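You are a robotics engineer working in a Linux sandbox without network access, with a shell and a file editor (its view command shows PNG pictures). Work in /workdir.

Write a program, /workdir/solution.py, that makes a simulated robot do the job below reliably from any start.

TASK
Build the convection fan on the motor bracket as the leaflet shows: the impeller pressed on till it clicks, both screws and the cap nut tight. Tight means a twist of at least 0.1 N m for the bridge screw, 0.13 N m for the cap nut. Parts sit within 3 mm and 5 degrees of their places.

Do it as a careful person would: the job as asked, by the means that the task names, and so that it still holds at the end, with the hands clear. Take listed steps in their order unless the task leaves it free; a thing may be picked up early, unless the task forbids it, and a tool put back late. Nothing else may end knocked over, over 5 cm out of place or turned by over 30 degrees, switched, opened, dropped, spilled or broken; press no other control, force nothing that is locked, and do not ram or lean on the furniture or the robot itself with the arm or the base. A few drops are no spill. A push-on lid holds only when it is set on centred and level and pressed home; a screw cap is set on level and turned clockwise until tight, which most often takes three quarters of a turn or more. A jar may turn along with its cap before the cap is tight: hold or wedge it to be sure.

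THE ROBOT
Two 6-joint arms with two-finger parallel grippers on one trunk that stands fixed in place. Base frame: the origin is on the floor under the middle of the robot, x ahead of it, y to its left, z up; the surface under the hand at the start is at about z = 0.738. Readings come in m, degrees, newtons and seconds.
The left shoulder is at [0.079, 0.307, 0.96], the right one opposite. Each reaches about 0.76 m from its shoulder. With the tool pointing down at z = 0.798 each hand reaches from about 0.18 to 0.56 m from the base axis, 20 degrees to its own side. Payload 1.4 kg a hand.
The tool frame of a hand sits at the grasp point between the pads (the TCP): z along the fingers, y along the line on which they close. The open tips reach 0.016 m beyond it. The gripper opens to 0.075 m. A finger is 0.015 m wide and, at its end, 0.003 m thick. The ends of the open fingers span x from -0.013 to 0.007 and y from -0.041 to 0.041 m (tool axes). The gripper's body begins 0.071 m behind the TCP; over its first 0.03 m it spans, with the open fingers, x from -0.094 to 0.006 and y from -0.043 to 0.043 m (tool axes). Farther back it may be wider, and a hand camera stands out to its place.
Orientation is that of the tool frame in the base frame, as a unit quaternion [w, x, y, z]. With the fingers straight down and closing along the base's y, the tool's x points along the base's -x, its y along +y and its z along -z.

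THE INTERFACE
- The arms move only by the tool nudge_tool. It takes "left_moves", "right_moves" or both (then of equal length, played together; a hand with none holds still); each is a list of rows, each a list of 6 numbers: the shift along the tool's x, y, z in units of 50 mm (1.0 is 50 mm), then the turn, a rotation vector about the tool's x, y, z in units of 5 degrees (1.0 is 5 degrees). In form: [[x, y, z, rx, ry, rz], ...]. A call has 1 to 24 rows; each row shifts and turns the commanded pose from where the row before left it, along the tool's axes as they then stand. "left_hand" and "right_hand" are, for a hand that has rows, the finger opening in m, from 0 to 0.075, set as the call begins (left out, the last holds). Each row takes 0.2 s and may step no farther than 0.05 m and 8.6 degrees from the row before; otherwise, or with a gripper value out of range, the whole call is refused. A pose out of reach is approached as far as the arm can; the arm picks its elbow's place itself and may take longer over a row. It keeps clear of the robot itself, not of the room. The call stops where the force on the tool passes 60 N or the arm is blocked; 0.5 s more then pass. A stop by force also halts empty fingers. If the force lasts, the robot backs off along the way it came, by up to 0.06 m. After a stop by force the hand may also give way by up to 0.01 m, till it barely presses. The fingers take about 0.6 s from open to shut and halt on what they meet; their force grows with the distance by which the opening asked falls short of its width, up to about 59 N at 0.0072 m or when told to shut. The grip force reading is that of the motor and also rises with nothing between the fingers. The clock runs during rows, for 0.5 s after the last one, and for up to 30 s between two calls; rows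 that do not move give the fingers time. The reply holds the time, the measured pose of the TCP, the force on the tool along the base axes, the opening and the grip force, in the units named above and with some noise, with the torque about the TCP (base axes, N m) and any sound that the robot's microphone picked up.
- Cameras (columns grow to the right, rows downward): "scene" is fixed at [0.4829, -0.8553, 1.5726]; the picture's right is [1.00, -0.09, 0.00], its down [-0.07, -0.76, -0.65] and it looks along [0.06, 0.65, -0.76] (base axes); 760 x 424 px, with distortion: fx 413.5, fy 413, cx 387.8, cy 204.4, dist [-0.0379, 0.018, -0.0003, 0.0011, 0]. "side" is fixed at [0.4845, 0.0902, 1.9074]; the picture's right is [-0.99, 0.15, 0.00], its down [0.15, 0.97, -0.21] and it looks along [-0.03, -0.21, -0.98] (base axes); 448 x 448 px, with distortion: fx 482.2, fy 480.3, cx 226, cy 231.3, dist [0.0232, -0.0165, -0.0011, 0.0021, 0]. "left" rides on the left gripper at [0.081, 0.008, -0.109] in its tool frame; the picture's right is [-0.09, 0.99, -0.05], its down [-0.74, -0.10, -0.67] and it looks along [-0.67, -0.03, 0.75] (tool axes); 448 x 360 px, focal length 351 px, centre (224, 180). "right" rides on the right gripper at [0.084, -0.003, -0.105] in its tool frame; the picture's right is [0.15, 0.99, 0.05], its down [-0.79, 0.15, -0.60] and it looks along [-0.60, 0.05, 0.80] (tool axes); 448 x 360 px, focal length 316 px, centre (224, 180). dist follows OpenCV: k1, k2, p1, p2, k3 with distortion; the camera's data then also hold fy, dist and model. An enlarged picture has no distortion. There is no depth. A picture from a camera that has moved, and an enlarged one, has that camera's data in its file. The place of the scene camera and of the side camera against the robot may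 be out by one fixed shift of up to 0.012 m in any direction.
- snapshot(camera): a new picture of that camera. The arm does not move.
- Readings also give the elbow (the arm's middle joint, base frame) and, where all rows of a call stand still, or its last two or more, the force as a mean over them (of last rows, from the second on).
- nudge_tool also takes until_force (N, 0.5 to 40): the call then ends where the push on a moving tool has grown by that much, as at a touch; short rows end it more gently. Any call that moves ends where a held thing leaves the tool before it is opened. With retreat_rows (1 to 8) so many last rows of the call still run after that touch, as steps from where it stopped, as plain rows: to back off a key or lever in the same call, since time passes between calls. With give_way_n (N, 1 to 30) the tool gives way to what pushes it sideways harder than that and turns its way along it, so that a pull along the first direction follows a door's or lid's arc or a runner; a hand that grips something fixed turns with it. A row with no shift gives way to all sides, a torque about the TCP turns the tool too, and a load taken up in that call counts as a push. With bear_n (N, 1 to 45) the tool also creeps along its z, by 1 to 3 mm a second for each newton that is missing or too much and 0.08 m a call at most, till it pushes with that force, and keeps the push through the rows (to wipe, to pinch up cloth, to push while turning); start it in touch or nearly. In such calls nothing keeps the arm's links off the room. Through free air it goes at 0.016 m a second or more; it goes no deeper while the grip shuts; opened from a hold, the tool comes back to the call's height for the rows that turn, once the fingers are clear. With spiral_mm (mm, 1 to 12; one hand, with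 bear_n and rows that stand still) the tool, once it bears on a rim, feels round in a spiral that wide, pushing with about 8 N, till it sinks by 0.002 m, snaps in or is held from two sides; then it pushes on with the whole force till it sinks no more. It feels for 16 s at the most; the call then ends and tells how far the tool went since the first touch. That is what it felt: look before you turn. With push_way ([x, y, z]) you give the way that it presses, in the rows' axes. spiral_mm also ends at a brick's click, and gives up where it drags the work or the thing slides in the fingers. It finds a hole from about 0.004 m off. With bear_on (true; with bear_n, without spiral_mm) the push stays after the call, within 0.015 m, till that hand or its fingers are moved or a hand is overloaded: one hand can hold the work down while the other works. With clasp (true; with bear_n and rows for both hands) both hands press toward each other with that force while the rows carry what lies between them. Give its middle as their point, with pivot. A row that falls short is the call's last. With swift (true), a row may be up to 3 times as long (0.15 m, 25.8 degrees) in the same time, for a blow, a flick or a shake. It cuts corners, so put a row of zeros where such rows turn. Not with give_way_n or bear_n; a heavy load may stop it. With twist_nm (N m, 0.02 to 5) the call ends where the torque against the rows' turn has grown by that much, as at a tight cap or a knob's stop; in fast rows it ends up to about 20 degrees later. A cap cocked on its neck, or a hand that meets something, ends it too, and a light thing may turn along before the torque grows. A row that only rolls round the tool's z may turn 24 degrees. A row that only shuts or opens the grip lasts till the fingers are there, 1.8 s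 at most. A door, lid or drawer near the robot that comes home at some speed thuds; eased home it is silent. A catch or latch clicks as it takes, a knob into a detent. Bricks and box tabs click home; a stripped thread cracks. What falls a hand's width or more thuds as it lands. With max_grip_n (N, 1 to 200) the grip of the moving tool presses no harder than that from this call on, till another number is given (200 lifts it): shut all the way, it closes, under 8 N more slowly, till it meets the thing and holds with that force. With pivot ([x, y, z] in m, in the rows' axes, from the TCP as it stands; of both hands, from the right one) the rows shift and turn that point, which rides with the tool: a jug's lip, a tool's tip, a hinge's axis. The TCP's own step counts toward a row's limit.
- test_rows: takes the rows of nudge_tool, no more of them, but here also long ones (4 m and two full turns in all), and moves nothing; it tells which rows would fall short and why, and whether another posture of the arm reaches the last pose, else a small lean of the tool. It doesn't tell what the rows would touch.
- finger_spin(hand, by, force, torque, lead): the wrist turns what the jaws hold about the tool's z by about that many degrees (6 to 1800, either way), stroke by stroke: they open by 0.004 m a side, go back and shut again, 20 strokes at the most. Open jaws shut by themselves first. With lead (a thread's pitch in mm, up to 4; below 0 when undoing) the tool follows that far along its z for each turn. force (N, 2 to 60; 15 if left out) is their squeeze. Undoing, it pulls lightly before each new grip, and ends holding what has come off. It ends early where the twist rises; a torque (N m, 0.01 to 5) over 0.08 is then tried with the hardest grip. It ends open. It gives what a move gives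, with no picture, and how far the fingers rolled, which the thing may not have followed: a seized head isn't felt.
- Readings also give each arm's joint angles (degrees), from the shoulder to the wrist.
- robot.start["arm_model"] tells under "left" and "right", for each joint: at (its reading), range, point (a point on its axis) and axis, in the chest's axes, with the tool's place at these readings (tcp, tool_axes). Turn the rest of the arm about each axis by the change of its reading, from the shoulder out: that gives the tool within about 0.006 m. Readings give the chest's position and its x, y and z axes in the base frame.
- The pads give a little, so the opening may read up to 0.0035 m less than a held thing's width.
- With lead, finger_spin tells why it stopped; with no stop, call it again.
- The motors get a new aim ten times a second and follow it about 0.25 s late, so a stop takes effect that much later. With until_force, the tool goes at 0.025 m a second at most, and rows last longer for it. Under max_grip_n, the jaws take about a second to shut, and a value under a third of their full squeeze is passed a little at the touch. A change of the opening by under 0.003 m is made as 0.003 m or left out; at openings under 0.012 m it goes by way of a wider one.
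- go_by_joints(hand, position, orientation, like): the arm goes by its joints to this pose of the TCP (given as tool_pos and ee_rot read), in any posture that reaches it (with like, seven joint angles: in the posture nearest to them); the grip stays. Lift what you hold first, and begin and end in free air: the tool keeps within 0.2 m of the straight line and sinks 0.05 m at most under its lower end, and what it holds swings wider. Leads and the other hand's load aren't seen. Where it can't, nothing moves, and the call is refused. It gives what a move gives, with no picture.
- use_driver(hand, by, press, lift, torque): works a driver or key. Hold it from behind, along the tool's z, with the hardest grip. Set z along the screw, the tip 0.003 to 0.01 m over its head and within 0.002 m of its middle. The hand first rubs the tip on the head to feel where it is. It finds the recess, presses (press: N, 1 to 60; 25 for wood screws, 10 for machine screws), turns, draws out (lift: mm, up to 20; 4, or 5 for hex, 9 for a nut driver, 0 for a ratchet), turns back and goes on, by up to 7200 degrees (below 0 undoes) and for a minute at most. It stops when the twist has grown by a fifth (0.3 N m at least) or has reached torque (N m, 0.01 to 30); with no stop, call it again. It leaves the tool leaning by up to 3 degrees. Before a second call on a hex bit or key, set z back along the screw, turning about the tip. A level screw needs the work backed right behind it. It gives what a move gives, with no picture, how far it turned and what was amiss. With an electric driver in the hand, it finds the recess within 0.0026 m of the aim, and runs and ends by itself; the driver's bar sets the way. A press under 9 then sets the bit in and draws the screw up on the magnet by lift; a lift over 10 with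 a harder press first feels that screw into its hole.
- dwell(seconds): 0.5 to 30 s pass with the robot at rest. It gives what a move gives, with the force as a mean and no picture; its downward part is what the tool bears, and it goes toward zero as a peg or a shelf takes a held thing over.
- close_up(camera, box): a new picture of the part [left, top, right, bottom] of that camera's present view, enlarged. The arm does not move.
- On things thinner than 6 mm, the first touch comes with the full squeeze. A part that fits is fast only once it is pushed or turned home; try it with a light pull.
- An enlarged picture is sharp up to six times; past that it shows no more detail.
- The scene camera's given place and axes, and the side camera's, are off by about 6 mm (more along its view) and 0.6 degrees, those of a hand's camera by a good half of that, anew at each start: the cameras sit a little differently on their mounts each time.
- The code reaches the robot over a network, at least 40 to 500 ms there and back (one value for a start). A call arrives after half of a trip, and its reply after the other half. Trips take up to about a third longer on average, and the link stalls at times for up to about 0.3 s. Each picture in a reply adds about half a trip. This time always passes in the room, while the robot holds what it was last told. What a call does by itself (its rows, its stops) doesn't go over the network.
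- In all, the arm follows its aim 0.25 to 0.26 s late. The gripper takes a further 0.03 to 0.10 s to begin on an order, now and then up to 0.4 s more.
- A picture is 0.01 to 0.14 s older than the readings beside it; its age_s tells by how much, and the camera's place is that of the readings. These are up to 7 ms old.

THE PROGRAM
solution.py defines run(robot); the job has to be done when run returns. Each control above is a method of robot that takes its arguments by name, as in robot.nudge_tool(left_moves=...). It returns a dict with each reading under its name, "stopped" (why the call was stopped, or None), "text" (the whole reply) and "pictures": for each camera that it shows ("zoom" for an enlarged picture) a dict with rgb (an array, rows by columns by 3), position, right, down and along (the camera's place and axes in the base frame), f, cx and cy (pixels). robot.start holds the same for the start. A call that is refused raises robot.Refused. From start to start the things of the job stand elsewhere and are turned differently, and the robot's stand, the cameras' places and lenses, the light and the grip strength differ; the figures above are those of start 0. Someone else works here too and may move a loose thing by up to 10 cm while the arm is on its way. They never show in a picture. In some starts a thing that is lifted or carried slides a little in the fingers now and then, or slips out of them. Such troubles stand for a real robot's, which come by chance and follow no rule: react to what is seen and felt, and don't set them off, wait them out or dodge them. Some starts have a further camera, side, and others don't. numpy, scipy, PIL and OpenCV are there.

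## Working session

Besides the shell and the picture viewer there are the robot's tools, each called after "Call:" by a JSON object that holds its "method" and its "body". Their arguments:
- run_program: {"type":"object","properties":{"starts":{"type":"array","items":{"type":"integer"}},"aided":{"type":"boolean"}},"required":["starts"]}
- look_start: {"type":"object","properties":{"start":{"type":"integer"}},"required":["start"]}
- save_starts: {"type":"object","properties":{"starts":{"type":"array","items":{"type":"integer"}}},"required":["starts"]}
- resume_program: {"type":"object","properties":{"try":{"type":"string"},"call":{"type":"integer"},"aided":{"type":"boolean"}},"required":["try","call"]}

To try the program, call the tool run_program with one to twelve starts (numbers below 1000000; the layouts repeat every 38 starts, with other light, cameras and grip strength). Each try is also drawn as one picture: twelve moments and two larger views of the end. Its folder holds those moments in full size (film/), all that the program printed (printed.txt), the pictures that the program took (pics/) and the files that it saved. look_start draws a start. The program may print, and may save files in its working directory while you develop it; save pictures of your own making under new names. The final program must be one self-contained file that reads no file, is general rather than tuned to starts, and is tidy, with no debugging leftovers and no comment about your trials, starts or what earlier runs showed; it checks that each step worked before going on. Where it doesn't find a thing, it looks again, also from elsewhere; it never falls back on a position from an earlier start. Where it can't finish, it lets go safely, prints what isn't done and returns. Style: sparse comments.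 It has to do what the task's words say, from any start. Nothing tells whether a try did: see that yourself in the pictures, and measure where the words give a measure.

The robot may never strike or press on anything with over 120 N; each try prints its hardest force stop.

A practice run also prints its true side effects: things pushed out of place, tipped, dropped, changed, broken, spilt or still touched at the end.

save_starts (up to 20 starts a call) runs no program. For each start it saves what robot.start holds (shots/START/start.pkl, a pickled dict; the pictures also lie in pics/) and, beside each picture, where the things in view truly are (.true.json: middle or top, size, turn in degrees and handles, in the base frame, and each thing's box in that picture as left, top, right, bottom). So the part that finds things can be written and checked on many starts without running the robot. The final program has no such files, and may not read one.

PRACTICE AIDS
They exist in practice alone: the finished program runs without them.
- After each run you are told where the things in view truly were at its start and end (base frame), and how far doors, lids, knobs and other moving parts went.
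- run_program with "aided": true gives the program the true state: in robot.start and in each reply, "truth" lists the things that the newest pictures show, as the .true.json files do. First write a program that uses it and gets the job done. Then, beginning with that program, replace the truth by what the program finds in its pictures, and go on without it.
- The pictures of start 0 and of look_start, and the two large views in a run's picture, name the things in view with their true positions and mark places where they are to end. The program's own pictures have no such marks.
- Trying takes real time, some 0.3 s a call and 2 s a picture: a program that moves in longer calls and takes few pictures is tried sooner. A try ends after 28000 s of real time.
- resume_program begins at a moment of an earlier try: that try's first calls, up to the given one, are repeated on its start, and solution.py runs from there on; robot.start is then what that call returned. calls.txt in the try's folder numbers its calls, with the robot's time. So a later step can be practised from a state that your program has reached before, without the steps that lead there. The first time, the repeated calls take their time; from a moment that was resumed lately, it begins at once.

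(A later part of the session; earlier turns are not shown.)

```bash
cd /workdir && cat src/j_skills.py
```

```text
# ---------------------------------------------------------------- handling

# For threaded parts: their height when tight, the height of the fingertips that turn them, and the twist.
THREADS = {'screw': (51.8 * MM, 64.8 * MM, 0.14), 'nut': (116 * MM, 119 * MM, 0.17)}


class Lost(Trouble):
    """A thing is not where it was thought to be."""

    def __init__(self, thing):
        super().__init__(f'the {thing.kind} is not where it should be')
        self.thing = thing


class Seat:
    """Where a part belongs on the bracket, and the rim of the other part at which it is threaded on."""

    def __init__(self, kind, x, z, guide, rim, top):
        self.kind, self.guide, self.part, self.done = kind, guide, None, False
        self.place, self.rim, self.top = np.array([x, 0, z]) * MM, np.array([x, 0, rim]) * MM, top * MM

    def target(self, site):
        turns = {'stator': TURNS[:1], 'bridge': TURNS[::12]}.get(self.kind, TURNS)
        return Target([site @ yawed(turn, self.place) for turn in turns], self.top + 0.015 - self.place[2],
                      {'screw': 60, 'rotor': 32, 'nut': 12, 'impeller': 10}.get(self.kind, 25) * DEG,
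                      {'screw': 3, 'nut': 0, 'impeller': 0}.get(self.kind, 12) * MM)


def leaflet():
    on_shaft = ('rotor', 118.7, 126.7)
    return [*(Seat('long spacer', x, 7, 'bracket', 58, 58) for x in (-26, 26)),
            Seat('rotor', 0, 8, 'bracket', 18, 50), Seat('stator', 0, 23, 'bracket', 58, 126.7),
            *(Seat('short spacer', x, 43, 'bracket', 58, 58) for x in (-26, 26)),
            Seat('bush', 0, 43, *on_shaft), Seat('bridge', 0, 55, *on_shaft),
            *(Seat('screw', x, 57.5, 'bridge', 9, 64) for x in (-26, 26)),
            Seat('disc', 0, 73, *on_shaft), Seat('collar', 0, 85, *on_shaft), Seat('impeller', 0, 97, *on_shaft),
            Seat('washer', 0, 112, *on_shaft), Seat('nut', 0, 121, *on_shaft)]


class Hands(Bench):
    """Takes things, carries them and sets them down."""

    def travel(self, arm, T, opening=None):
        if not arm.partner.busy:
            self.park(arm.partner)
        arm.parked = False
        self.move(arm, T, opening)

    def move(self, arm, T, opening=None):
        goal = np.clip(arm.joints(T), LOWEST + DEG, HIGHEST - DEG)
        arm.follow(Space(self, arm).route(goal, max(arm.width, opening or 0)), opening)

    def park(self, arm):
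        if not arm.parked:
            self.move(arm, pose(arm.base + [0.2, -0.22 * arm.mirror, 0.04], hand_axes(-0.8 * arm.mirror, 10 * DEG)))
            arm.parked = True

    def withdraw(self, arm, least=0.03):
        """Rises straight up until nothing stands between the fingers or in the held part."""
        low = arm.held.points() if arm.held else apply(arm.pose(), [TIP])
        points = Space(self, arm).points
        near = cKDTree(low[:, :2]).query(points[:, :2])[0] < (5 * MM if arm.held else arm.width / 2)
        height = max(least, points[near, 2].max(initial=0) + 0.015 - low[:, 2].min())
        if height > MM:
            arm.rise(min(height, 0.13), (5 if arm.held else 8) * MM)
        arm.busy = False

    def look(self, arm, thing, doubt=None, turn=0):
        """Measures a thing, and its neighbours, with the arm's camera."""
        margin = 0 if doubt is None else 2.4 * doubt[0, 0] ** 0.5
        view = self.zoom(arm.side, thing.place(thing.middle), thing.size + 0.008 + margin)
        found = self.measure(view, thing, doubt, turn=turn)
        if found:
            self.measure_others(view, thing.place(), thing.size + 0.02, thing)
        return found

    def measure_others(self, view, point, radius, *done):
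        near = [thing for thing in self.things if thing not in done and norm(thing.points() - point, axis=1).min() < radius]
        for thing in sorted(near, key=lambda thing: -thing.size):
            self.measure(view, thing, least=0.5)

    def pick(self, hold):
        arm, thing = hold.arm, hold.thing

        def aim(distance):
            return pose(hold.back * distance) @ thing.pose() @ hold.grip
        say('PICK', thing.kind, thing.place() / MM, arm.side, 'tilt', hold.tilt / DEG, 'room', hold.room / MM, 'cost', hold.cost, hold.style, 'q', arm.joints(hold.tool) / DEG)
        space, wide = Space(self, arm), min(hold.width + 0.026, 0.075)
        distance = max((0.045, 0.065, 0.09, 0.12), key=lambda d: (
            slack(arm.joints(aim(d))) > 0, min(space.hand_room(aim(d), wide), 0.012)))
        self.travel(arm, aim(distance), wide)
        if not self.look(arm, thing, thing.doubt(deviations(6, 0, 0, 6), pivot=thing.middle), np.pi):
            raise Lost(thing)
        planned, hold = hold, Hold(Space(self, arm, [thing]), thing, thing.pose(), hold.style, bearing(aim(0)[:3, 1]), hold.tilt)
        if hold.check() > planned.cost + 1.5 or norm(untwist(inv(planned.tool) @ hold.tool) / deviations(12, 12, 12, 12)) > 1:
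            raise Trouble(f'the {thing.kind} has moved')
        if space.hand_room(aim(distance), hold.opening) > 6 * MM:
            distance = min(distance, np.ptp(thing.points()[:, 2]) + 6 * MM)
        self.failed.append(hold.tool)
        arm.relax()
        arm.go(aim(distance), opening=hold.opening)
        if not self.look(arm, thing, thing.doubt(deviations(1.5, 0.5, 0, 1))):
            raise Trouble(f'the {thing.kind} cannot be made out between the fingers')
        if hold.room < 5 * MM:
            arm.trim(PAD, apply(aim(distance), PAD), max(0.25 * hold.room, 0.5 * MM), tries=4)
        start = arm.pose()
        arm.follow(arm.line(start, pose(apply(aim(0), PAD) - apply(start, PAD)) @ start, 4 * MM))
        arm.trim(PAD, apply(aim(0), PAD), 1.2 * MM, tries=3)
        say('pick miss', (arm.pose() - aim(0))[:3] @ [*PAD, 1] / MM)
        arm.grip(0, 4)
        say('width', arm.width / MM, arm.reply[arm.side + '_grasp_force'], tr(thing.kind))
        if not -4 * MM < arm.width - hold.width < 3 * MM:
            arm.grip(hold.opening)
            raise Trouble(f'the grip on the {thing.kind} missed')
        self.failed.clear()
        self.attach(hold)
        self.withdraw(arm)

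    def attach(self, hold):
        """The jaws have centred and squared the thing."""
        arm, thing = hold.arm, hold.thing
        T = inv(arm.pose()) @ thing.pose()
        spot, across = apply(T, hold.spot), np.array([0, 1.0, 0])
        axis = hold.style.axis
        width = T[:3, axis] * np.sign(T[1, axis]) if axis else across - T[:3, 2] * T[1, 2]
        thing.fix(arm, arm.pose() @ pose(spot * [1, 0, 1], swing(width, across)) @ pose(-spot) @ T)
        thing.loosen(thing.doubt(np.array([1 * MM, 0.4 * MM, 0.8 * MM, 0.5 * DEG, DEG, 0.5 * DEG]), arm.pose()[:3, :3], hold.spot))
        arm.held, arm.hold = thing, hold
        arm.drag.carry(thing.weight)

    def check_held(self, arm, view):
        thing, errors = arm.held, np.array([3 * MM, 0.2 * MM, 3 * MM, 0.3 * DEG, 6 * DEG, 0.3 * DEG])
        before, slip = thing.local(), thing.doubt(errors, arm.pose()[:3, :3], arm.hold.spot)
        if thing.kind in ('disc', 'impeller', 'bracket'):
            slip += thing.doubt(deviations(0, 0, 0, 4), pivot=arm.hold.spot)
        thing.loosen(slip / 2500)
        if not arm.holding() or not any(self.measure(view, thing, slip * k, 0.4, np.pi * (thing.kind == 'impeller')) for k in (1, 6)):
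            raise Lost(thing)
        if angle_between(before[:3, 2], thing.local()[:3, 2]) > 6 * DEG or norm((before - thing.local())[:3, 3]) > 6 * MM:
            raise Trouble(f'the {thing.kind} has slid in the fingers')

    def release(self, arm):
        thing = arm.held
        thing.weight = max(arm.drag.x[arm.drag.weight][0], 0)
        arm.drag.carry(0)
        arm.send(arm.rows_to(arm.command(arm.q, push=1)) + [STILL])
        space, floor = Space(self, arm), tips(arm.pose(), arm.width) + 2 * MM
        thing.fix(self.top, thing.pose())
        arm.held, wide = None, min(arm.hold.width + 0.022, 0.075)
        arm.grip(arm.hold.width + RELEASE)
        if thing.kind != 'bracket' and min(space.hand_room(arm.pose(), wide - less, floor) for less in (0, 8 * MM)) > 5 * MM:
            arm.grip(wide, 0)
        self.withdraw(arm)

    def set_down(self, arm, T):
        thing = arm.held

        def over(height):
            return pose(UP * height) @ T @ inv(thing.local())
        say('SET DOWN', thing.kind, T[:3, 3] / MM, T[2, 2], 'q', arm.joints(over(0)) / DEG)
        self.travel(arm, over(0.025))
        if not arm.hold.blind:
            self.check_held(arm, self.zoom(arm.side, thing.place(thing.middle), thing.size + 0.012))
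        arm.relax()
        gap = max(0, self.level() - tips(over(0), arm.width))
        arm.go(over(gap + 6 * MM), 5 * MM)
        for depth in (2 * MM, 5 * MM, 8 * MM):
            arm.go(over(gap - depth), 2 * MM, free=False)
            say('lower', (thing.place() - T[:3, 3]) / MM, arm.reply[arm.side + '_contact_force'], tr(thing.kind))
            if thing.place()[2] - T[2, 3] > gap - depth + 2 * MM:
                break
        self.release(arm)
        thing.fix(self.top, pose((thing.place() - T[:3, 3]) * [1, 1, 0]) @ T)
        thing.loosen(thing.doubt(deviations(2, 0.1, 0.1, 3), pivot=thing.middle))
        if not self.look(arm, thing, thing.doubt(deviations(6, 0, 0, 6), pivot=thing.middle), np.pi):
            raise Lost(thing)


class Fitter(Hands):
    """Threads parts on to the fan, presses them home and turns them tight."""

    def __init__(self, robot):
        super().__init__(robot)
        self.mounted = {}

    def inspect(self, arm, rim, cameras=()):
        """Measures the held part and what stands round the rim that it is to meet."""
        thing = arm.held
        middle = thing.place(thing.middle * [1, 1, min(1, 0.02 / thing.middle[2])])
        centre, radius = (middle + rim) / 2, norm(middle - rim) / 2 + min(thing.size, 0.06) + 4 * MM
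        for camera in (arm.side, *cameras):
            view = self.zoom(camera, centre, radius)
            if camera == arm.side:
                self.check_held(arm, view)
            else:
                self.measure(view, thing, least=0.55)
            self.measure_others(view, rim, radius + 0.03, thing)

    def wiggle(self, arm, T, size):
        """Leans lightly downward and shakes the held part to and fro about the tool pose T."""
        q, rows = arm.joints(T), []
        down, keyed = arm.downward(PAD)[0], arm.held.kind in ('stator', 'bridge')
        for k, (a, b) in enumerate([(1, 0), (0, 1), (1, 1), (1, -1)]):
            for side in (1, -1):
                way = np.array([0, 1, 0, a * side, b * side, keyed * side * (-1) ** (k // 2)])
                shift = way * [0, 0, 0, size / 0.24, size / 0.2, size / 0.3] + down * (2 + k) * MM
                rows += arm.rows_to(arm.command(q + shift, way)) + [STILL]
        arm.send(rows + arm.rows_to(arm.command(q)))

    def touch(self, arm, guide, spot, over):
        """Learns the held part's height by setting it down on a spot of the guide."""
        thing = arm.held
        arm.go(over(guide.place(spot), 5 * MM), 5 * MM)
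        for depth in (2 * MM, 5 * MM, 8 * MM):
            arm.go(over(guide.place(spot), -depth), 2 * MM, free=False)
            say('touch', (thing.place() - guide.place(spot)) / MM, arm.reply[arm.side + '_contact_force'])
            if arm.reply[arm.side + '_contact_force'][2] > 2.2:
                self.belief.learn(lambda: (thing.place() - guide.place(spot))[2:], thing.slots() + guide.slots(),
                                  np.eye(1) / (0.3 * MM) ** 2)
                break
        arm.rise(4 * MM, 2 * MM)

    def thread(self, arm, seat, over):
        """Brings the held part over the seat's rim, and feels it on."""
        thing, guide = arm.held, self.mounted[seat.guide]

        def rim():
            return guide.place(seat.rim)

        def depth():
            return (rim() - thing.place())[2]
        self.travel(arm, over(rim(), self.mounted['bracket'].place()[2] + seat.top + 0.015 - rim()[2]))
        self.inspect(arm, rim())
        arm.relax()
        if thing.kind == 'screw':
            self.touch(arm, guide, seat.rim * [1.27, 1, 1], over)
        for attempt in range(6):
            down, way = arm.downward(thing.local()[:3, 3])
            arm.follow(arm.line(over(rim(), -depth()), over(rim() - way * 4 * MM, 0), 4 * MM))
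            if attempt % 2 == 0:
                self.inspect(arm, rim(), self.fixed if attempt == 2 else ())
            offset = rot(UP * 2.4 * attempt)[0] * 0.45 * MM * np.sqrt(attempt)
            yaw = bearing(over(rim(), 0)[:3, 1]) if thing.kind in ('stator', 'bridge') else None
            arm.trim(thing.local()[:3, 3], rim() + offset, 0.3 * MM if seat.guide == 'bracket' else 0.5 * MM, yaw, False)
            way = 4.5 * MM - depth()
            arm.follow([arm.q + down * way * share for share in (0.25, 0.5, 0.75, 1)], free=False)
            say('peck', thing.kind, attempt, (thing.place() - rim()) / MM, arm.reply[arm.side + '_contact_force'], rel(thing))
            if depth() < 2.2 * MM:
                self.wiggle(arm, arm.pose(), 5 * MM)
                say('wiggled', (thing.place() - rim()) / MM, rel(thing))
            if depth() > 2.2 * MM:
                return
        raise Trouble(f'the {thing.kind} does not go on')

    def slide(self, arm, seat, over, short):
        """Lowers a threaded part to its seat, or `short` of it, and works it past snags. Gives the height left."""
        thing, home, snags = arm.held, self.mounted['bracket'].place(seat.place), 0

        def height():
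            return (thing.place() - home)[2]
        while snags < 3 and height() > short + 1.2 * MM:
            wanted = max(height() - (0.016 if height() + seat.place[2] > 0.09 else 0.01), short or -3 * MM)
            arm.follow(arm.line(over(home, height()), over(home, wanted), 4 * MM), free=False)
            stuck = height()
            if stuck > max(wanted + 3 * MM, (5 if thing.kind == 'impeller' else 2) * MM):
                say('stuck', wanted / MM, (thing.place() - home) / MM, arm.reply[arm.side + '_contact_force'], rel(thing))
                arm.follow([arm.joints(over(home, stuck + 1.5 * MM))], free=False)
                self.wiggle(arm, over(home, stuck), 9 * MM)
                snags += 1
            elif wanted <= short:
                break
        say('slid', short / MM, (thing.place() - home) / MM, arm.reply[arm.side + '_contact_force'], rel(thing))
        return height()

    def press(self, arm, seat, over):
        """Pushes the held part on, harder and harder, till it clicks."""
        home, arm.heard = self.mounted['bracket'].place(seat.place), ''
        for push in range(8, 63, 6):
            arm.send(arm.rows_to(arm.command(arm.joints(over(home, (arm.held.place() - home)[2])), push=push)) + [STILL])
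            say('press', push, (arm.held.place() - home) / MM, arm.reply[arm.side + '_contact_force'], rel(arm.held))
            if 'click' in arm.heard or 'snap' in arm.heard:
                return True
        return False

    def mount(self, arm, seat, goal, short):
        thing, bracket = arm.held, self.mounted['bracket']
        goal = inv(bracket.pose()) @ goal

        def over(point, height):
            return pose(point + UP * height, (bracket.pose() @ goal)[:3, :3]) @ inv(thing.local())
        say('MOUNT', thing.kind, arm.side, 'short', short / MM, 'q', arm.joints(over(bracket.place(seat.place), 0)) / DEG)
        self.thread(arm, seat, over)
        left = self.slide(arm, seat, over, short)
        if left > min(short + 2.5 * MM, 4.5 * MM) if thing.kind in THREADS else left > seat.top - seat.place[2] - 4 * MM:
            raise Trouble(f'the {thing.kind} does not go in far enough')
        clicked = thing.kind != 'impeller' or self.press(arm, seat, over)
        self.release(arm)
        thing.fix(bracket, bracket.pose() @ (pose(seat.place) if thing.kind == 'bridge' else goal))
        thing.loosen(thing.doubt(deviations(0.2, 2, 1.5, 0.5) if thing.kind == 'rotor' else deviations(0.5, 2, 0.5, 0.7)))
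        if seat.guide == 'rotor' or thing.kind == 'stator':
            self.mounted['rotor'].loosen(self.mounted['rotor'].doubt(deviations(0.05, 0, 0.5, 0)))
        self.review(arm)
        if not self.look(arm, thing, thing.doubt(deviations(0.3, 10, 1, 2)), np.pi * (thing.kind in ('disc', 'impeller'))):
            say('unseen', rel(thing))
            raise Lost(thing)
        say('seated', thing.local()[:3, 3] / MM, thing.local()[:2, 2] / DEG, rel(thing))
        if thing.local()[2, 3] - seat.place[2] > (3 * MM if clicked else MM):
            raise Trouble(f'the {thing.kind} is not home')
        self.mounted[thing.kind], seat.part = thing, thing

    def review(self, arm):
        """Measures the whole fan anew, in case it has shifted on the bench."""
        bracket = self.mounted['bracket']
        view = self.zoom(arm.side, bracket.place(UP * 0.04), 0.08)
        self.measure(view, bracket, bracket.doubt(deviations(3, 0, 0, 3)), 0.5)
        self.measure_others(view, bracket.place(), 0.13, bracket)

    def sector(self, arm, space, tool, axis, width):
        """The longest run of clockwise turns about a vertical axis through which the hand can take this pose."""
        def free(turn):
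            T = yawed(turn, axis) @ pose(-axis) @ tool
            q = arm.joints(T)
            return slack(q) > 2 * DEG and min(space.hand_room(T, width, apply(T, TIP)[2] + 4 * MM), space.link_room(q)) > 3 * MM
        turns = arm.joints(tool)[5] - np.arange(-112, 113, 8) * DEG
        return max((list(run) for good, run in itertools.groupby(turns, free) if good), key=len, default=[])

    def tighten(self, seat, arms):
        """Turns a screw or the nut with the fingers until two strokes in a row end on the twist."""
        thing, bracket, (tight, level, torque) = seat.part, self.mounted['bracket'], THREADS[seat.kind]
        width = GRIPS[thing.kind][0].width * MM
        opening = width + 9 * MM

        def at(turn, lift=0.0):
            return pose(bracket.place([seat.place[0], 0, level + lift]), hand_axes(turn)) @ pose(-TIP)
        turns, arm = max(((self.sector(arm, Space(self, arm, (thing,)), at(0), thing.place(), opening), arm)
                          for arm in arms), key=lambda pair: len(pair[0]) - 2 * pair[1].parked)
        if len(turns) < 4:
            raise Trouble(f'there is no room to turn the {thing.kind}')
        say('TIGHTEN', arm.side, turns[0] / DEG, turns[-1] / DEG)
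        self.travel(arm, at(turns[0], 0.027), opening)
        self.review(arm)
        self.look(arm, thing)
        arm.go(at(turns[0]), 4 * MM)
        stops, strokes = 0, int(7.5 * 360 * DEG / (turns[0] - turns[-1] - 12 * DEG)) + 2
        for stroke in range(strokes):
            if stroke % 4 == 0:
                arm.relax()
            start = arm.q[5]
            ended = arm.follow([arm.q] + [arm.joints(at(turn)) for turn in turns], 0, 0, False, twist_nm=torque)
            say('stroke', stroke, ended, round((arm.q[5] - start) / DEG), apply(inv(bracket.pose()) @ arm.pose(), TIP) / MM, round(arm.width / MM, 1), rel(thing), tr('rotor')[:1] and tr('rotor')[0][1], tr('bracket'))
            stops = 0 if ended else 1 + stops * (arm.q[5] - start < 50 * DEG)
            gripped = arm.width > width - 4 * MM
            arm.grip(opening, 1)
            if stops == 2 or not gripped:
                break
            back = [arm.joints(at(turn, MM)) for turn in turns[::-1]]
            arm.follow([q for q in back[:-1] if q[5] < arm.q[5]] + back[-1:], rest=0, free=False)
        arm.rise(0.027, 5 * MM)
        thing.fix(bracket, bracket.pose() @ pose([seat.place[0], 0, tight]))
        thing.loosen(thing.doubt(deviations(0.2, 1, 0.5, 0)))
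        self.review(arm)
        seen = self.look(arm, thing, thing.doubt(deviations(0.3, 4, 0.5, 0)))
        say('tight', seen, thing.local()[:3, 3] / MM, rel(thing))
        if not (seen or gripped):
            raise Lost(thing)
        if stops < 2 or thing.local()[2, 3] > tight + 1.5 * MM:
            raise Trouble(f'the {thing.kind} is not tight yet')

    def wedge(self, arm):
        """Puts shut fingertips between two vanes of the impeller, so that the rotor cannot turn along."""
        impeller = self.mounted['impeller']
        space, toward = Space(self, arm, (impeller,)), bearing(arm.base - impeller.place())

        def at(gap, tilt, roll, lift=0.0):
            gap += wrap(yaw_of(impeller.pose()) + np.pi / 8 - gap, np.pi / 4)
            axes = hand_axes(np.pi + (gap + toward) / 2, tilt) @ rot(UP * roll)
            return pose(impeller.place() + rot(UP * gap) @ [0.049, 0, 0.01 + lift], axes) @ pose(-TIP)

        def cost(way):
            return 2 * (way[0] - toward) ** 2 + 9 * (way[1] - 65 * DEG) ** 2 + (way[2] > 0) + sum(
                awkwardness(q) + tightness(space.room(q, 0), 0.02) for q in (arm.joints(at(*way, h)) for h in (0, 0.05)))
        first = toward + wrap(yaw_of(impeller.pose()) + np.pi / 8 - toward, np.pi / 4)
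        way = min(itertools.product(first + np.arange(-1, 2) * np.pi / 4, np.array([48, 55, 65, 75]) * DEG,
                                    np.array([-90, 90]) * DEG), key=cost)
        say('WEDGE', np.array(way) / DEG, toward / DEG, cost(way))
        self.travel(arm, at(*way, 0.05), 0.003)
        arm.relax()
        for lift in (0.022, 0):
            if not self.look(arm, impeller, impeller.doubt(deviations(0.5, 0.3, 0.3, 4)), np.pi):
                raise Trouble('the impeller cannot be made out')
            arm.go(at(*way, lift), 5 * MM)
        arm.busy = True
```

```bash
cd /workdir && cat src/k_find.py
```

```text
# ---------------------------------------------------------------- finding things

# Where the hands survey from: the bearing toward the middle, the distance, and the tilt, roll and lean of the tool.
LOOKOUTS = [(-35, 0.27, 8, 0, 0), (5, 0.27, 8, 0, 0), (45, 0.27, 8, 0, 0), (45, 0.42, 24, 100, 0), (5, 0.45, 27, 100, 0),
            (5, 0.45, 24, 100, 30), (45, 0.45, 24, 100, 30), (5, 0.45, 27, -100, 0), (-30, 0.42, 24, -100, 0)]


def attitudes(kind, fallen):
    """How a part may lie on the bench, the usual way first."""
    usual = {'screw': LYING['screw'], 'washer': pose(UP * 0.012)}.get(kind, np.eye(4))
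    if not fallen or kind == 'screw':
        return [usual]
    return [usual] + [np.eye(4)] * (kind == 'washer') + [LYING[kind] for _ in range(kind in LYING)]


def probes(kind, eye):
    """Some points of a part that show their tone to an eye in the part's frame, and those tones."""
    shapes, points, tones = DRAWINGS[kind], [], []
    for shape in shapes:
        if shape.solid and shape.tone:
            skin = shape.skin(2 * MM)
            inner = skin - np.clip(0.25 * (skin - skin.mean(0)), -3 * MM, 3 * MM)
            keep = ~covered(shapes, eye, skin, -0.03 * MM)
            for hole in shapes:
                if isinstance(hole, Round) and not hole.solid and hole.radius > 8 * MM and kind != 'rotor':
                    keep &= norm(skin - hole.centre - UP * hole.high, axis=1) > hole.radius
            points += list(inner[keep])
            tones += [shape.tone] * keep.sum()
    chosen = np.random.default_rng(0).permutation(len(points))[:48]
    return np.array(points)[chosen], np.array(tones)[chosen]


def carve(sights, level):
    """The cells of the space over the bench through which no picture shows the bare bench."""
    clear = np.zeros((56, 400, 200), np.uint8)
    for view, C in sights:
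        bare = cv2.erode(cv2.medianBlur(view.tones()['bench'].astype(np.uint8), 3), None)
        lens = np.array([[view.f, 0, view.centre[0]], [0, view.f, view.centre[1]], [0, 0, 1]]) @ inv(C)[:3]
        for k, layer in enumerate(clear):
            plane = np.array([[CELL, 0, CORNER[0]], [0, CELL, CORNER[1]], [0, 0, level + k * CELL], [0, 0, 1]])
            layer |= cv2.warpPerspective(bare, lens @ plane, layer.shape[::-1], flags=cv2.WARP_INVERSE_MAP)
    return clear == 0


def opened(mask, *size):
    return cv2.morphologyEx(mask.astype(np.uint8), cv2.MORPH_OPEN, np.ones(size, np.uint8))


def filled(shape, outlines):
    mask = np.zeros(shape, np.uint8)
    for points in outlines:
        cv2.fillConvexPoly(mask, cv2.convexHull(points.round().clip(-3000, 3000).astype(np.int32)), 1)
    return mask


def in_reach(points):
    return (points[:, 0] > 0.17) & (np.hypot(points[:, 0] - 0.08, abs(points[:, 1]) - 0.2) < 0.75)


class Finder(Fitter):
    """Surveys the bench and finds parts by their colours and edges."""

    def __init__(self, robot):
        super().__init__(robot)
        self.fresh, self.doubts, self.last_seen, self.eyes = {}, Counter(), {}, []

    def tone_share(self, view, tones, points, names):
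        """The share of points, along the last but one axis, that show their tone."""
        u = view.pixels(apply(inv(view.frame.pose()), points))
        x, y = np.moveaxis(u.round().clip(0, view.size - 1).astype(int), -1, 0)
        names = np.broadcast_to(names, x.shape[-1])
        return sum(tones[name][y[..., names == name], x[..., names == name]].sum(-1) for name in set(names)) / len(names)

    def candidates(self, view, tones, kind, attitude):
        """Poses at which a part could lie, by the colours alone, each with a score."""
        C, (points, names) = view.frame.pose(), probes(kind, attitude[2, :3])
        points = apply(attitude, points)
        middle = points.mean(0)
        size = norm(points - middle, axis=1).max()
        step = max(2, int(0.3 * min(size, 2.2 * points.std(0)[:2].min()) * view.f / (C[2, 3] - self.level())))
        pixels = np.mgrid[4:view.size[0] - 4:step, 4:view.size[1] - 4:step].reshape(2, -1).T
        rays = np.column_stack([(pixels - view.centre) / view.f, np.ones(len(pixels))]) @ C[:3, :3].T
        spots = C[:3, 3] + rays * (self.level() + middle[2] - C[2, 3]) / np.minimum(rays[:, 2:], -0.05)
        spots, circle = spots[in_reach(spots)], np.column_stack([np.cos(TURNS), np.sin(TURNS), 0 * TURNS])
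        spots = spots[self.tone_share(view, tones, spots[:, None] + circle[::2] * 0.4 * size, names[:12]) > 0.2]
        if len(spots):
            spots = spots[~self.hider(view)(apply(inv(C), spots))]
        period = SYMMETRY.get(kind, 0) if abs(attitude[2, 2]) > 0.9 else 2 * np.pi
        turns = np.arange(0, period if period > 3 else 1e-3, 30 * DEG if size < 0.02 else 15 * DEG)
        scores = np.zeros((len(turns), len(spots)))
        for row, turn in zip(scores, turns):
            offsets = (points - middle) @ rot(UP * turn).T
            row += self.tone_share(view, tones, spots[:, None] + offsets, names)
            row -= 0.6 * self.tone_share(view, tones, spots[:, None] + offsets * 2.4, names)
        bare = self.tone_share(view, tones, spots[:, None] + circle * (1.4 * size + 6 * MM), 'bench')
        score = scores.max(0) + np.minimum(bare - 0.4, 0.3 * (bare - 0.4))
        found = []
        while len(found) < 4 and score.max(initial=0) > 0.42:
            k = score.argmax()
            found.append((score[k], yawed(turns[scores[:, k].argmax()], spots[k]) @ pose(-middle) @ attitude))
            score[norm(spots - spots[k], axis=1) < 1.5 * size] = 0
        return found

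    def overlap(self, thing):
        """The share of a thing that would lie within others."""
        points, inside = apply(thing.pose(), 0.75 * thing.skin + 0.25 * thing.middle), 0
        for other in self.things:
            if other is not thing:
                inside += Hull(other.skin / MM).distance(apply(inv(other.pose()), points)) < 0
        return np.mean(inside)

    def likeness(self, view, kind, T):
        """The fit of a part near T, if its edges and its colours are there."""
        thing = self.add(kind, T, np.zeros(6))
        thing.fix(view.frame, T)
        fit = self.compare(view, thing, thing.doubt(deviations(2 + 50 * thing.size, 3, 1, 5), pivot=thing.middle), np.pi)
        if fit:
            thing.fix(self.top, view.frame.pose() @ fit.T)
            points, names = probes(kind, inv(fit.T)[:3, 3])
            colour = self.tone_share(view, view.tones(), apply(thing.pose(), points), names)
            say('confirm', view.cam, kind, thing.place() / MM, f'{fit.score:.2f} {fit.share:.2f} {fit.count} {colour:.2f} {self.overlap(thing):.2f}'); DBG(view, thing, fit)
            if not (fit.good(0.55) and fit.share > 0.7 and colour > 0.55 and self.overlap(thing) < 0.2):
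                fit = None
        self.forget(thing)
        return fit

    def confirm(self, camera, kind, T):
        """Takes an enlarged picture of a candidate, and adds the part in the attitude that matches best."""
        thing = self.add(kind, T, np.zeros(6))
        centre, crowded = thing.place(thing.middle), self.overlap(thing) > 0.4
        self.forget(thing)
        view = None if crowded else self.zoom(camera, centre, 1.3 * thing.size + 0.01)
        found = []
        for attitude in attitudes(kind, kind in self.last_seen) if view else []:
            ray, middle = centre - view.frame.place(), apply(attitude, thing.middle)
            spot = centre + ray * (self.level() + middle[2] - centre[2]) / ray[2]
            fit = self.likeness(view, kind, pose(spot - middle) @ attitude)
            found += [(fit, attitude)] if fit else []
        if found:
            fit, attitude = max(found, key=lambda pair: pair[0].score - 0.003 * pair[0].strain)
            T = view.frame.pose() @ fit.T @ inv(attitude)
            thing = self.add(kind, yawed(yaw_of(T), [*T[:2, 3], self.level()]) @ attitude,
                             deviations(100, 4 if kind in self.last_seen else 0.1, 0.1, 20))
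            self.take(view, thing, fit)
            self.fresh[thing] = camera if camera in self.fixed else None
            say('FOUND', kind, thing.place(thing.middle) / MM, round(thing.pose()[2, 2], 1), tr(kind))
            if kind == 'washer' and attitude[2, 3] and not self.known('rest'):
                self.fresh[self.add('rest', pose([*thing.place()[:2], self.level()]), deviations(4, 0.1, 0.1, 5))] = None

    def known(self, kind):
        return [thing for thing in self.things if thing.kind == kind]

    def missing(self):
        return PARTS - Counter(thing.kind for thing in self.things)

    def spot(self, camera, view):
        """Looks for all missing parts in a picture."""
        outlines = [view.pixels(apply(inv(view.frame.pose()) @ thing.pose(), shape.skin(5 * MM)))
                    for thing in self.things for shape in thing.shapes if shape.solid and thing.kind != 'rest']
        known = cv2.dilate(filled(view.rgb.shape[:2], [u for u in outlines if view.inside(u, -20).any()]), None) > 0
        tones = {tone: mask | known if tone == 'bench' else mask & ~known for tone, mask in view.tones().items()}
        for kind in [kind for kind in self.missing() if all(self.blur(view, twin) < 0.012 for twin in self.known(kind))]:
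            found = [entry for attitude in attitudes(kind, kind == 'rotor' and kind in self.last_seen)
                     for entry in self.candidates(view, tones, kind, attitude)]
            for score, T in sorted(found, key=lambda entry: -entry[0])[:self.missing()[kind] + 2]:
                if self.missing()[kind]:
                    say('cand', kind, T[:3, 3] / MM, round(score, 2))
                    self.confirm(camera, kind, T)

    def shows(self, view, thing):
        points = apply(inv(view.frame.pose()) @ thing.pose(), thing.skin[::1 + len(thing.skin) // 60])
        return np.mean(view.inside(view.pixels(points), 8) & ~self.hider(view, thing)(points))

    def blur(self, view, thing):
        return np.trace(self.belief.relation(view.frame, thing)[1][:3, :3]) ** 0.5

    def scan(self, camera, view):
        """Gets its bearings from the large known things, checks fresh finds from this side, and looks for more."""
        large = [thing for thing in self.things if thing.size > 0.025 and thing.kind != 'rest' and self.shows(view, thing) > 0.4]
        for thing in sorted(large, key=lambda thing: -thing.size):
            self.measure(view, thing, least=0.55)
        for thing in [thing for thing in self.things if self.fresh.get(thing, camera) != camera]:
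            if self.shows(view, thing) < 0.7 or self.blur(view, thing) > 0.015:
                continue
            close = self.zoom(camera, thing.place(thing.middle), 1.3 * thing.size + 0.01)
            if self.measure(close, thing, thing.doubt(deviations(1, 0, 0, 3), pivot=thing.middle), 0.5, np.pi):
                del self.fresh[thing]
            elif self.shows(view, thing) > 0.9:
                say('unconfirmed', thing.kind, camera)
                self.doubts[thing] += 1
                if self.doubts[thing] > 2:
                    self.forget(thing)
        for first, second in itertools.combinations(self.things, 2):
            if first.kind == second.kind and norm(first.place(first.middle) - second.place(second.middle)) < 8 * MM:
                self.forget(second)
        self.spot(camera, view)

    def visit(self, arm, inward, radius, tilt, roll, lean):
        heading = inward * arm.mirror * DEG
        axes = hand_axes(heading, tilt * DEG, lean * arm.mirror * DEG) @ rot(UP * roll * arm.mirror * DEG)
        self.travel(arm, pose(arm.base + rot(UP * heading) @ [radius, 0, 0.085 if roll else 0.06], axes), 0.075)

    def peer(self, point):
        """Brings a hand's camera close over a point, from a side that it has not looked from yet. Gives that arm."""
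        options = []
        for arm, tilt, roll, lean, distance in itertools.product(
                self.arms, (0, 0.25, 0.5, 0.75), (-1.6, -0.8, 0, 0.8, 1.6), (-0.45, 0, 0.45), (0.13, 0.2)):
            axes = hand_axes(bearing(point - arm.base), tilt, lean) @ rot(UP * roll)
            T = pose(point, axes) @ pose([0.4 * (distance - 0.05), 0, -distance])
            eye = apply(T, arm.mount[:3, 3])
            cost = (0.3 * awkwardness(arm.joints(T)) + 2 * angle_between(eye - point, UP) ** 2 + 5 * distance + 0.5 * arm.parked
                    + sum(3 * np.exp(-(norm(eye - other) / 0.08) ** 2) for other in self.eyes[-4:]))
            options.append((cost, arm, T, eye))
        spaces = {arm: Space(self, arm) for arm in self.arms}
        for cost, arm, T, eye in sorted(options, key=lambda option: option[0]):
            if cost < np.inf and spaces[arm].room(arm.joints(T), 0.075) > 0.02:
                self.eyes.append(eye)
                self.travel(arm, T, 0.075)
                return arm
        return None

    def fixed_views(self, points, radius):
        for arm in self.arms:
            self.park(arm)
        for camera, point in itertools.product(self.fixed, points):
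            view = self.zoom(camera, np.array([*point[:2], self.level()]), radius)
            if view:
                yield camera, view

    def close_views(self, points):
        for point in points:
            arm = self.peer(np.array([*point[:2], self.level()]))
            if arm:
                yield arm.side, self.shoot(arm.side)

    def wide_views(self):
        for arm in self.arms:
            yield from self.fixed_views([(0.5, -0.1), (0.5, 0.2), (0.5, -0.4)], 0.2)
            for stop in LOOKOUTS:
                self.visit(arm, *stop)
                view = self.shoot(arm.side)
                self.measure_fingers(arm, view)
                yield arm.side, view

    def search(self, kind):
        """Looks for one more part of a kind: where it was last, then all over the bench."""
        count, near = len(self.known(kind)), [self.last_seen[kind]] if kind in self.last_seen else []
        grid = [(x, y) for y in np.arange(-0.54, 0.5, 0.14) for x in (0.3, 0.46, 0.62)]
        tours = [self.close_views(near * 2), self.fixed_views(near, 0.16), self.wide_views()] if near else []
        say('SEARCH', kind, near, tr(kind))
        for camera, view in itertools.chain(*tours, self.close_views(grid)):
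            self.scan(camera, view)
            if len(self.known(kind)) > count:
                return True
        return False

    def register(self, view, C):
        """The pose, near C, from which an earlier picture shows the things where they are now known to be."""
        kept = self.belief.x.copy(), self.belief.P.copy()
        self.belief.P *= 0.01
        view.frame = Frame(self.belief, None, C, deviations(3, 3, 0.4, 0.4))
        for thing in sorted(self.things, key=lambda thing: -thing.size):
            if self.shows(view, thing) > 0.5:
                self.measure(view, thing, least=0.55)
        C = view.frame.pose()
        self.belief.x, self.belief.P = kept
        return C

    def chart(self, solid):
        """Maps the bench's outline, and all that stands on it besides the parts."""
        _, labels, stats, _ = cv2.connectedComponentsWithStats(opened(~solid[0], 5, 5))
        top = filled(labels.shape, [np.argwhere(labels == 1 + stats[1:, cv2.CC_STAT_AREA].argmax())[:, ::-1]])
        self.shore = cv2.distanceTransform(top, cv2.DIST_L2, 5) * CELL
        known = cv2.dilate(filled(top.shape, [cells(thing.points()) for thing in self.things]), None)
        foot = solid[0] & (self.shore > 2 * CELL) & (known == 0)
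        leaflets = opened(foot, 5, 5) & cv2.dilate(opened(foot, 41, 13), np.ones((9, 25), np.uint8))
        heights = opened(foot & (leaflets == 0), 3, 3) * np.maximum(solid.cumprod(0).sum(0), 61 * (
            (solid[32:54].mean(0) > 0.9) & solid[:15].all(0)))  # a driver's handle stands out over its shaft
        heights = np.where(leaflets, np.minimum(1.9 * leaflets.cumsum(1), 66), heights)  # leaflets lean back
        x, y = np.meshgrid(*(CORNER[k] + CELL * np.arange(top.shape[1 - k]) for k in (0, 1)))
        beyond = cv2.distanceTransform(1 - top, cv2.DIST_L2, 5) * CELL
        heights[(abs(beyond - 0.06) < CELL / 2) & (y < -0.4) & (x > 0.4)] = 50  # the next table
        body = np.arange(67)[:, None, None] < heights
        k, j, i = np.nonzero(body & ~binary_erosion(body, border_value=1))
        points = np.column_stack([x[j, i], y[j, i], self.level() + (k + 0.5) * CELL])
        self.clutter = points[in_reach(points)]

    def survey(self):
        sights, arms = [], {arm.side: arm for arm in self.arms}
        for arm in self.arms:
            arm.relax()
        for camera, view in self.wide_views():
            self.scan(camera, view)
            sights.append((view, arms.get(camera), arms[camera].q if camera in arms else None))
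        if self.missing():
            self.search(next(iter(self.missing())))
        for frame in [self.top] + self.known('bracket'):  # from here on, the map is held to these two
            now = self.belief.x[frame.own]
            self.belief.learn(lambda: self.belief.x[frame.own] - now, frame.own, np.diag(deviations(0.2, 0.2, 1, 0.2) ** -2))
        self.chart(carve([(view, self.register(view, arm.pose(q) @ arm.camera.local() if arm else view.frame.pose()))
                          for view, arm, q in sights], self.level()))
```

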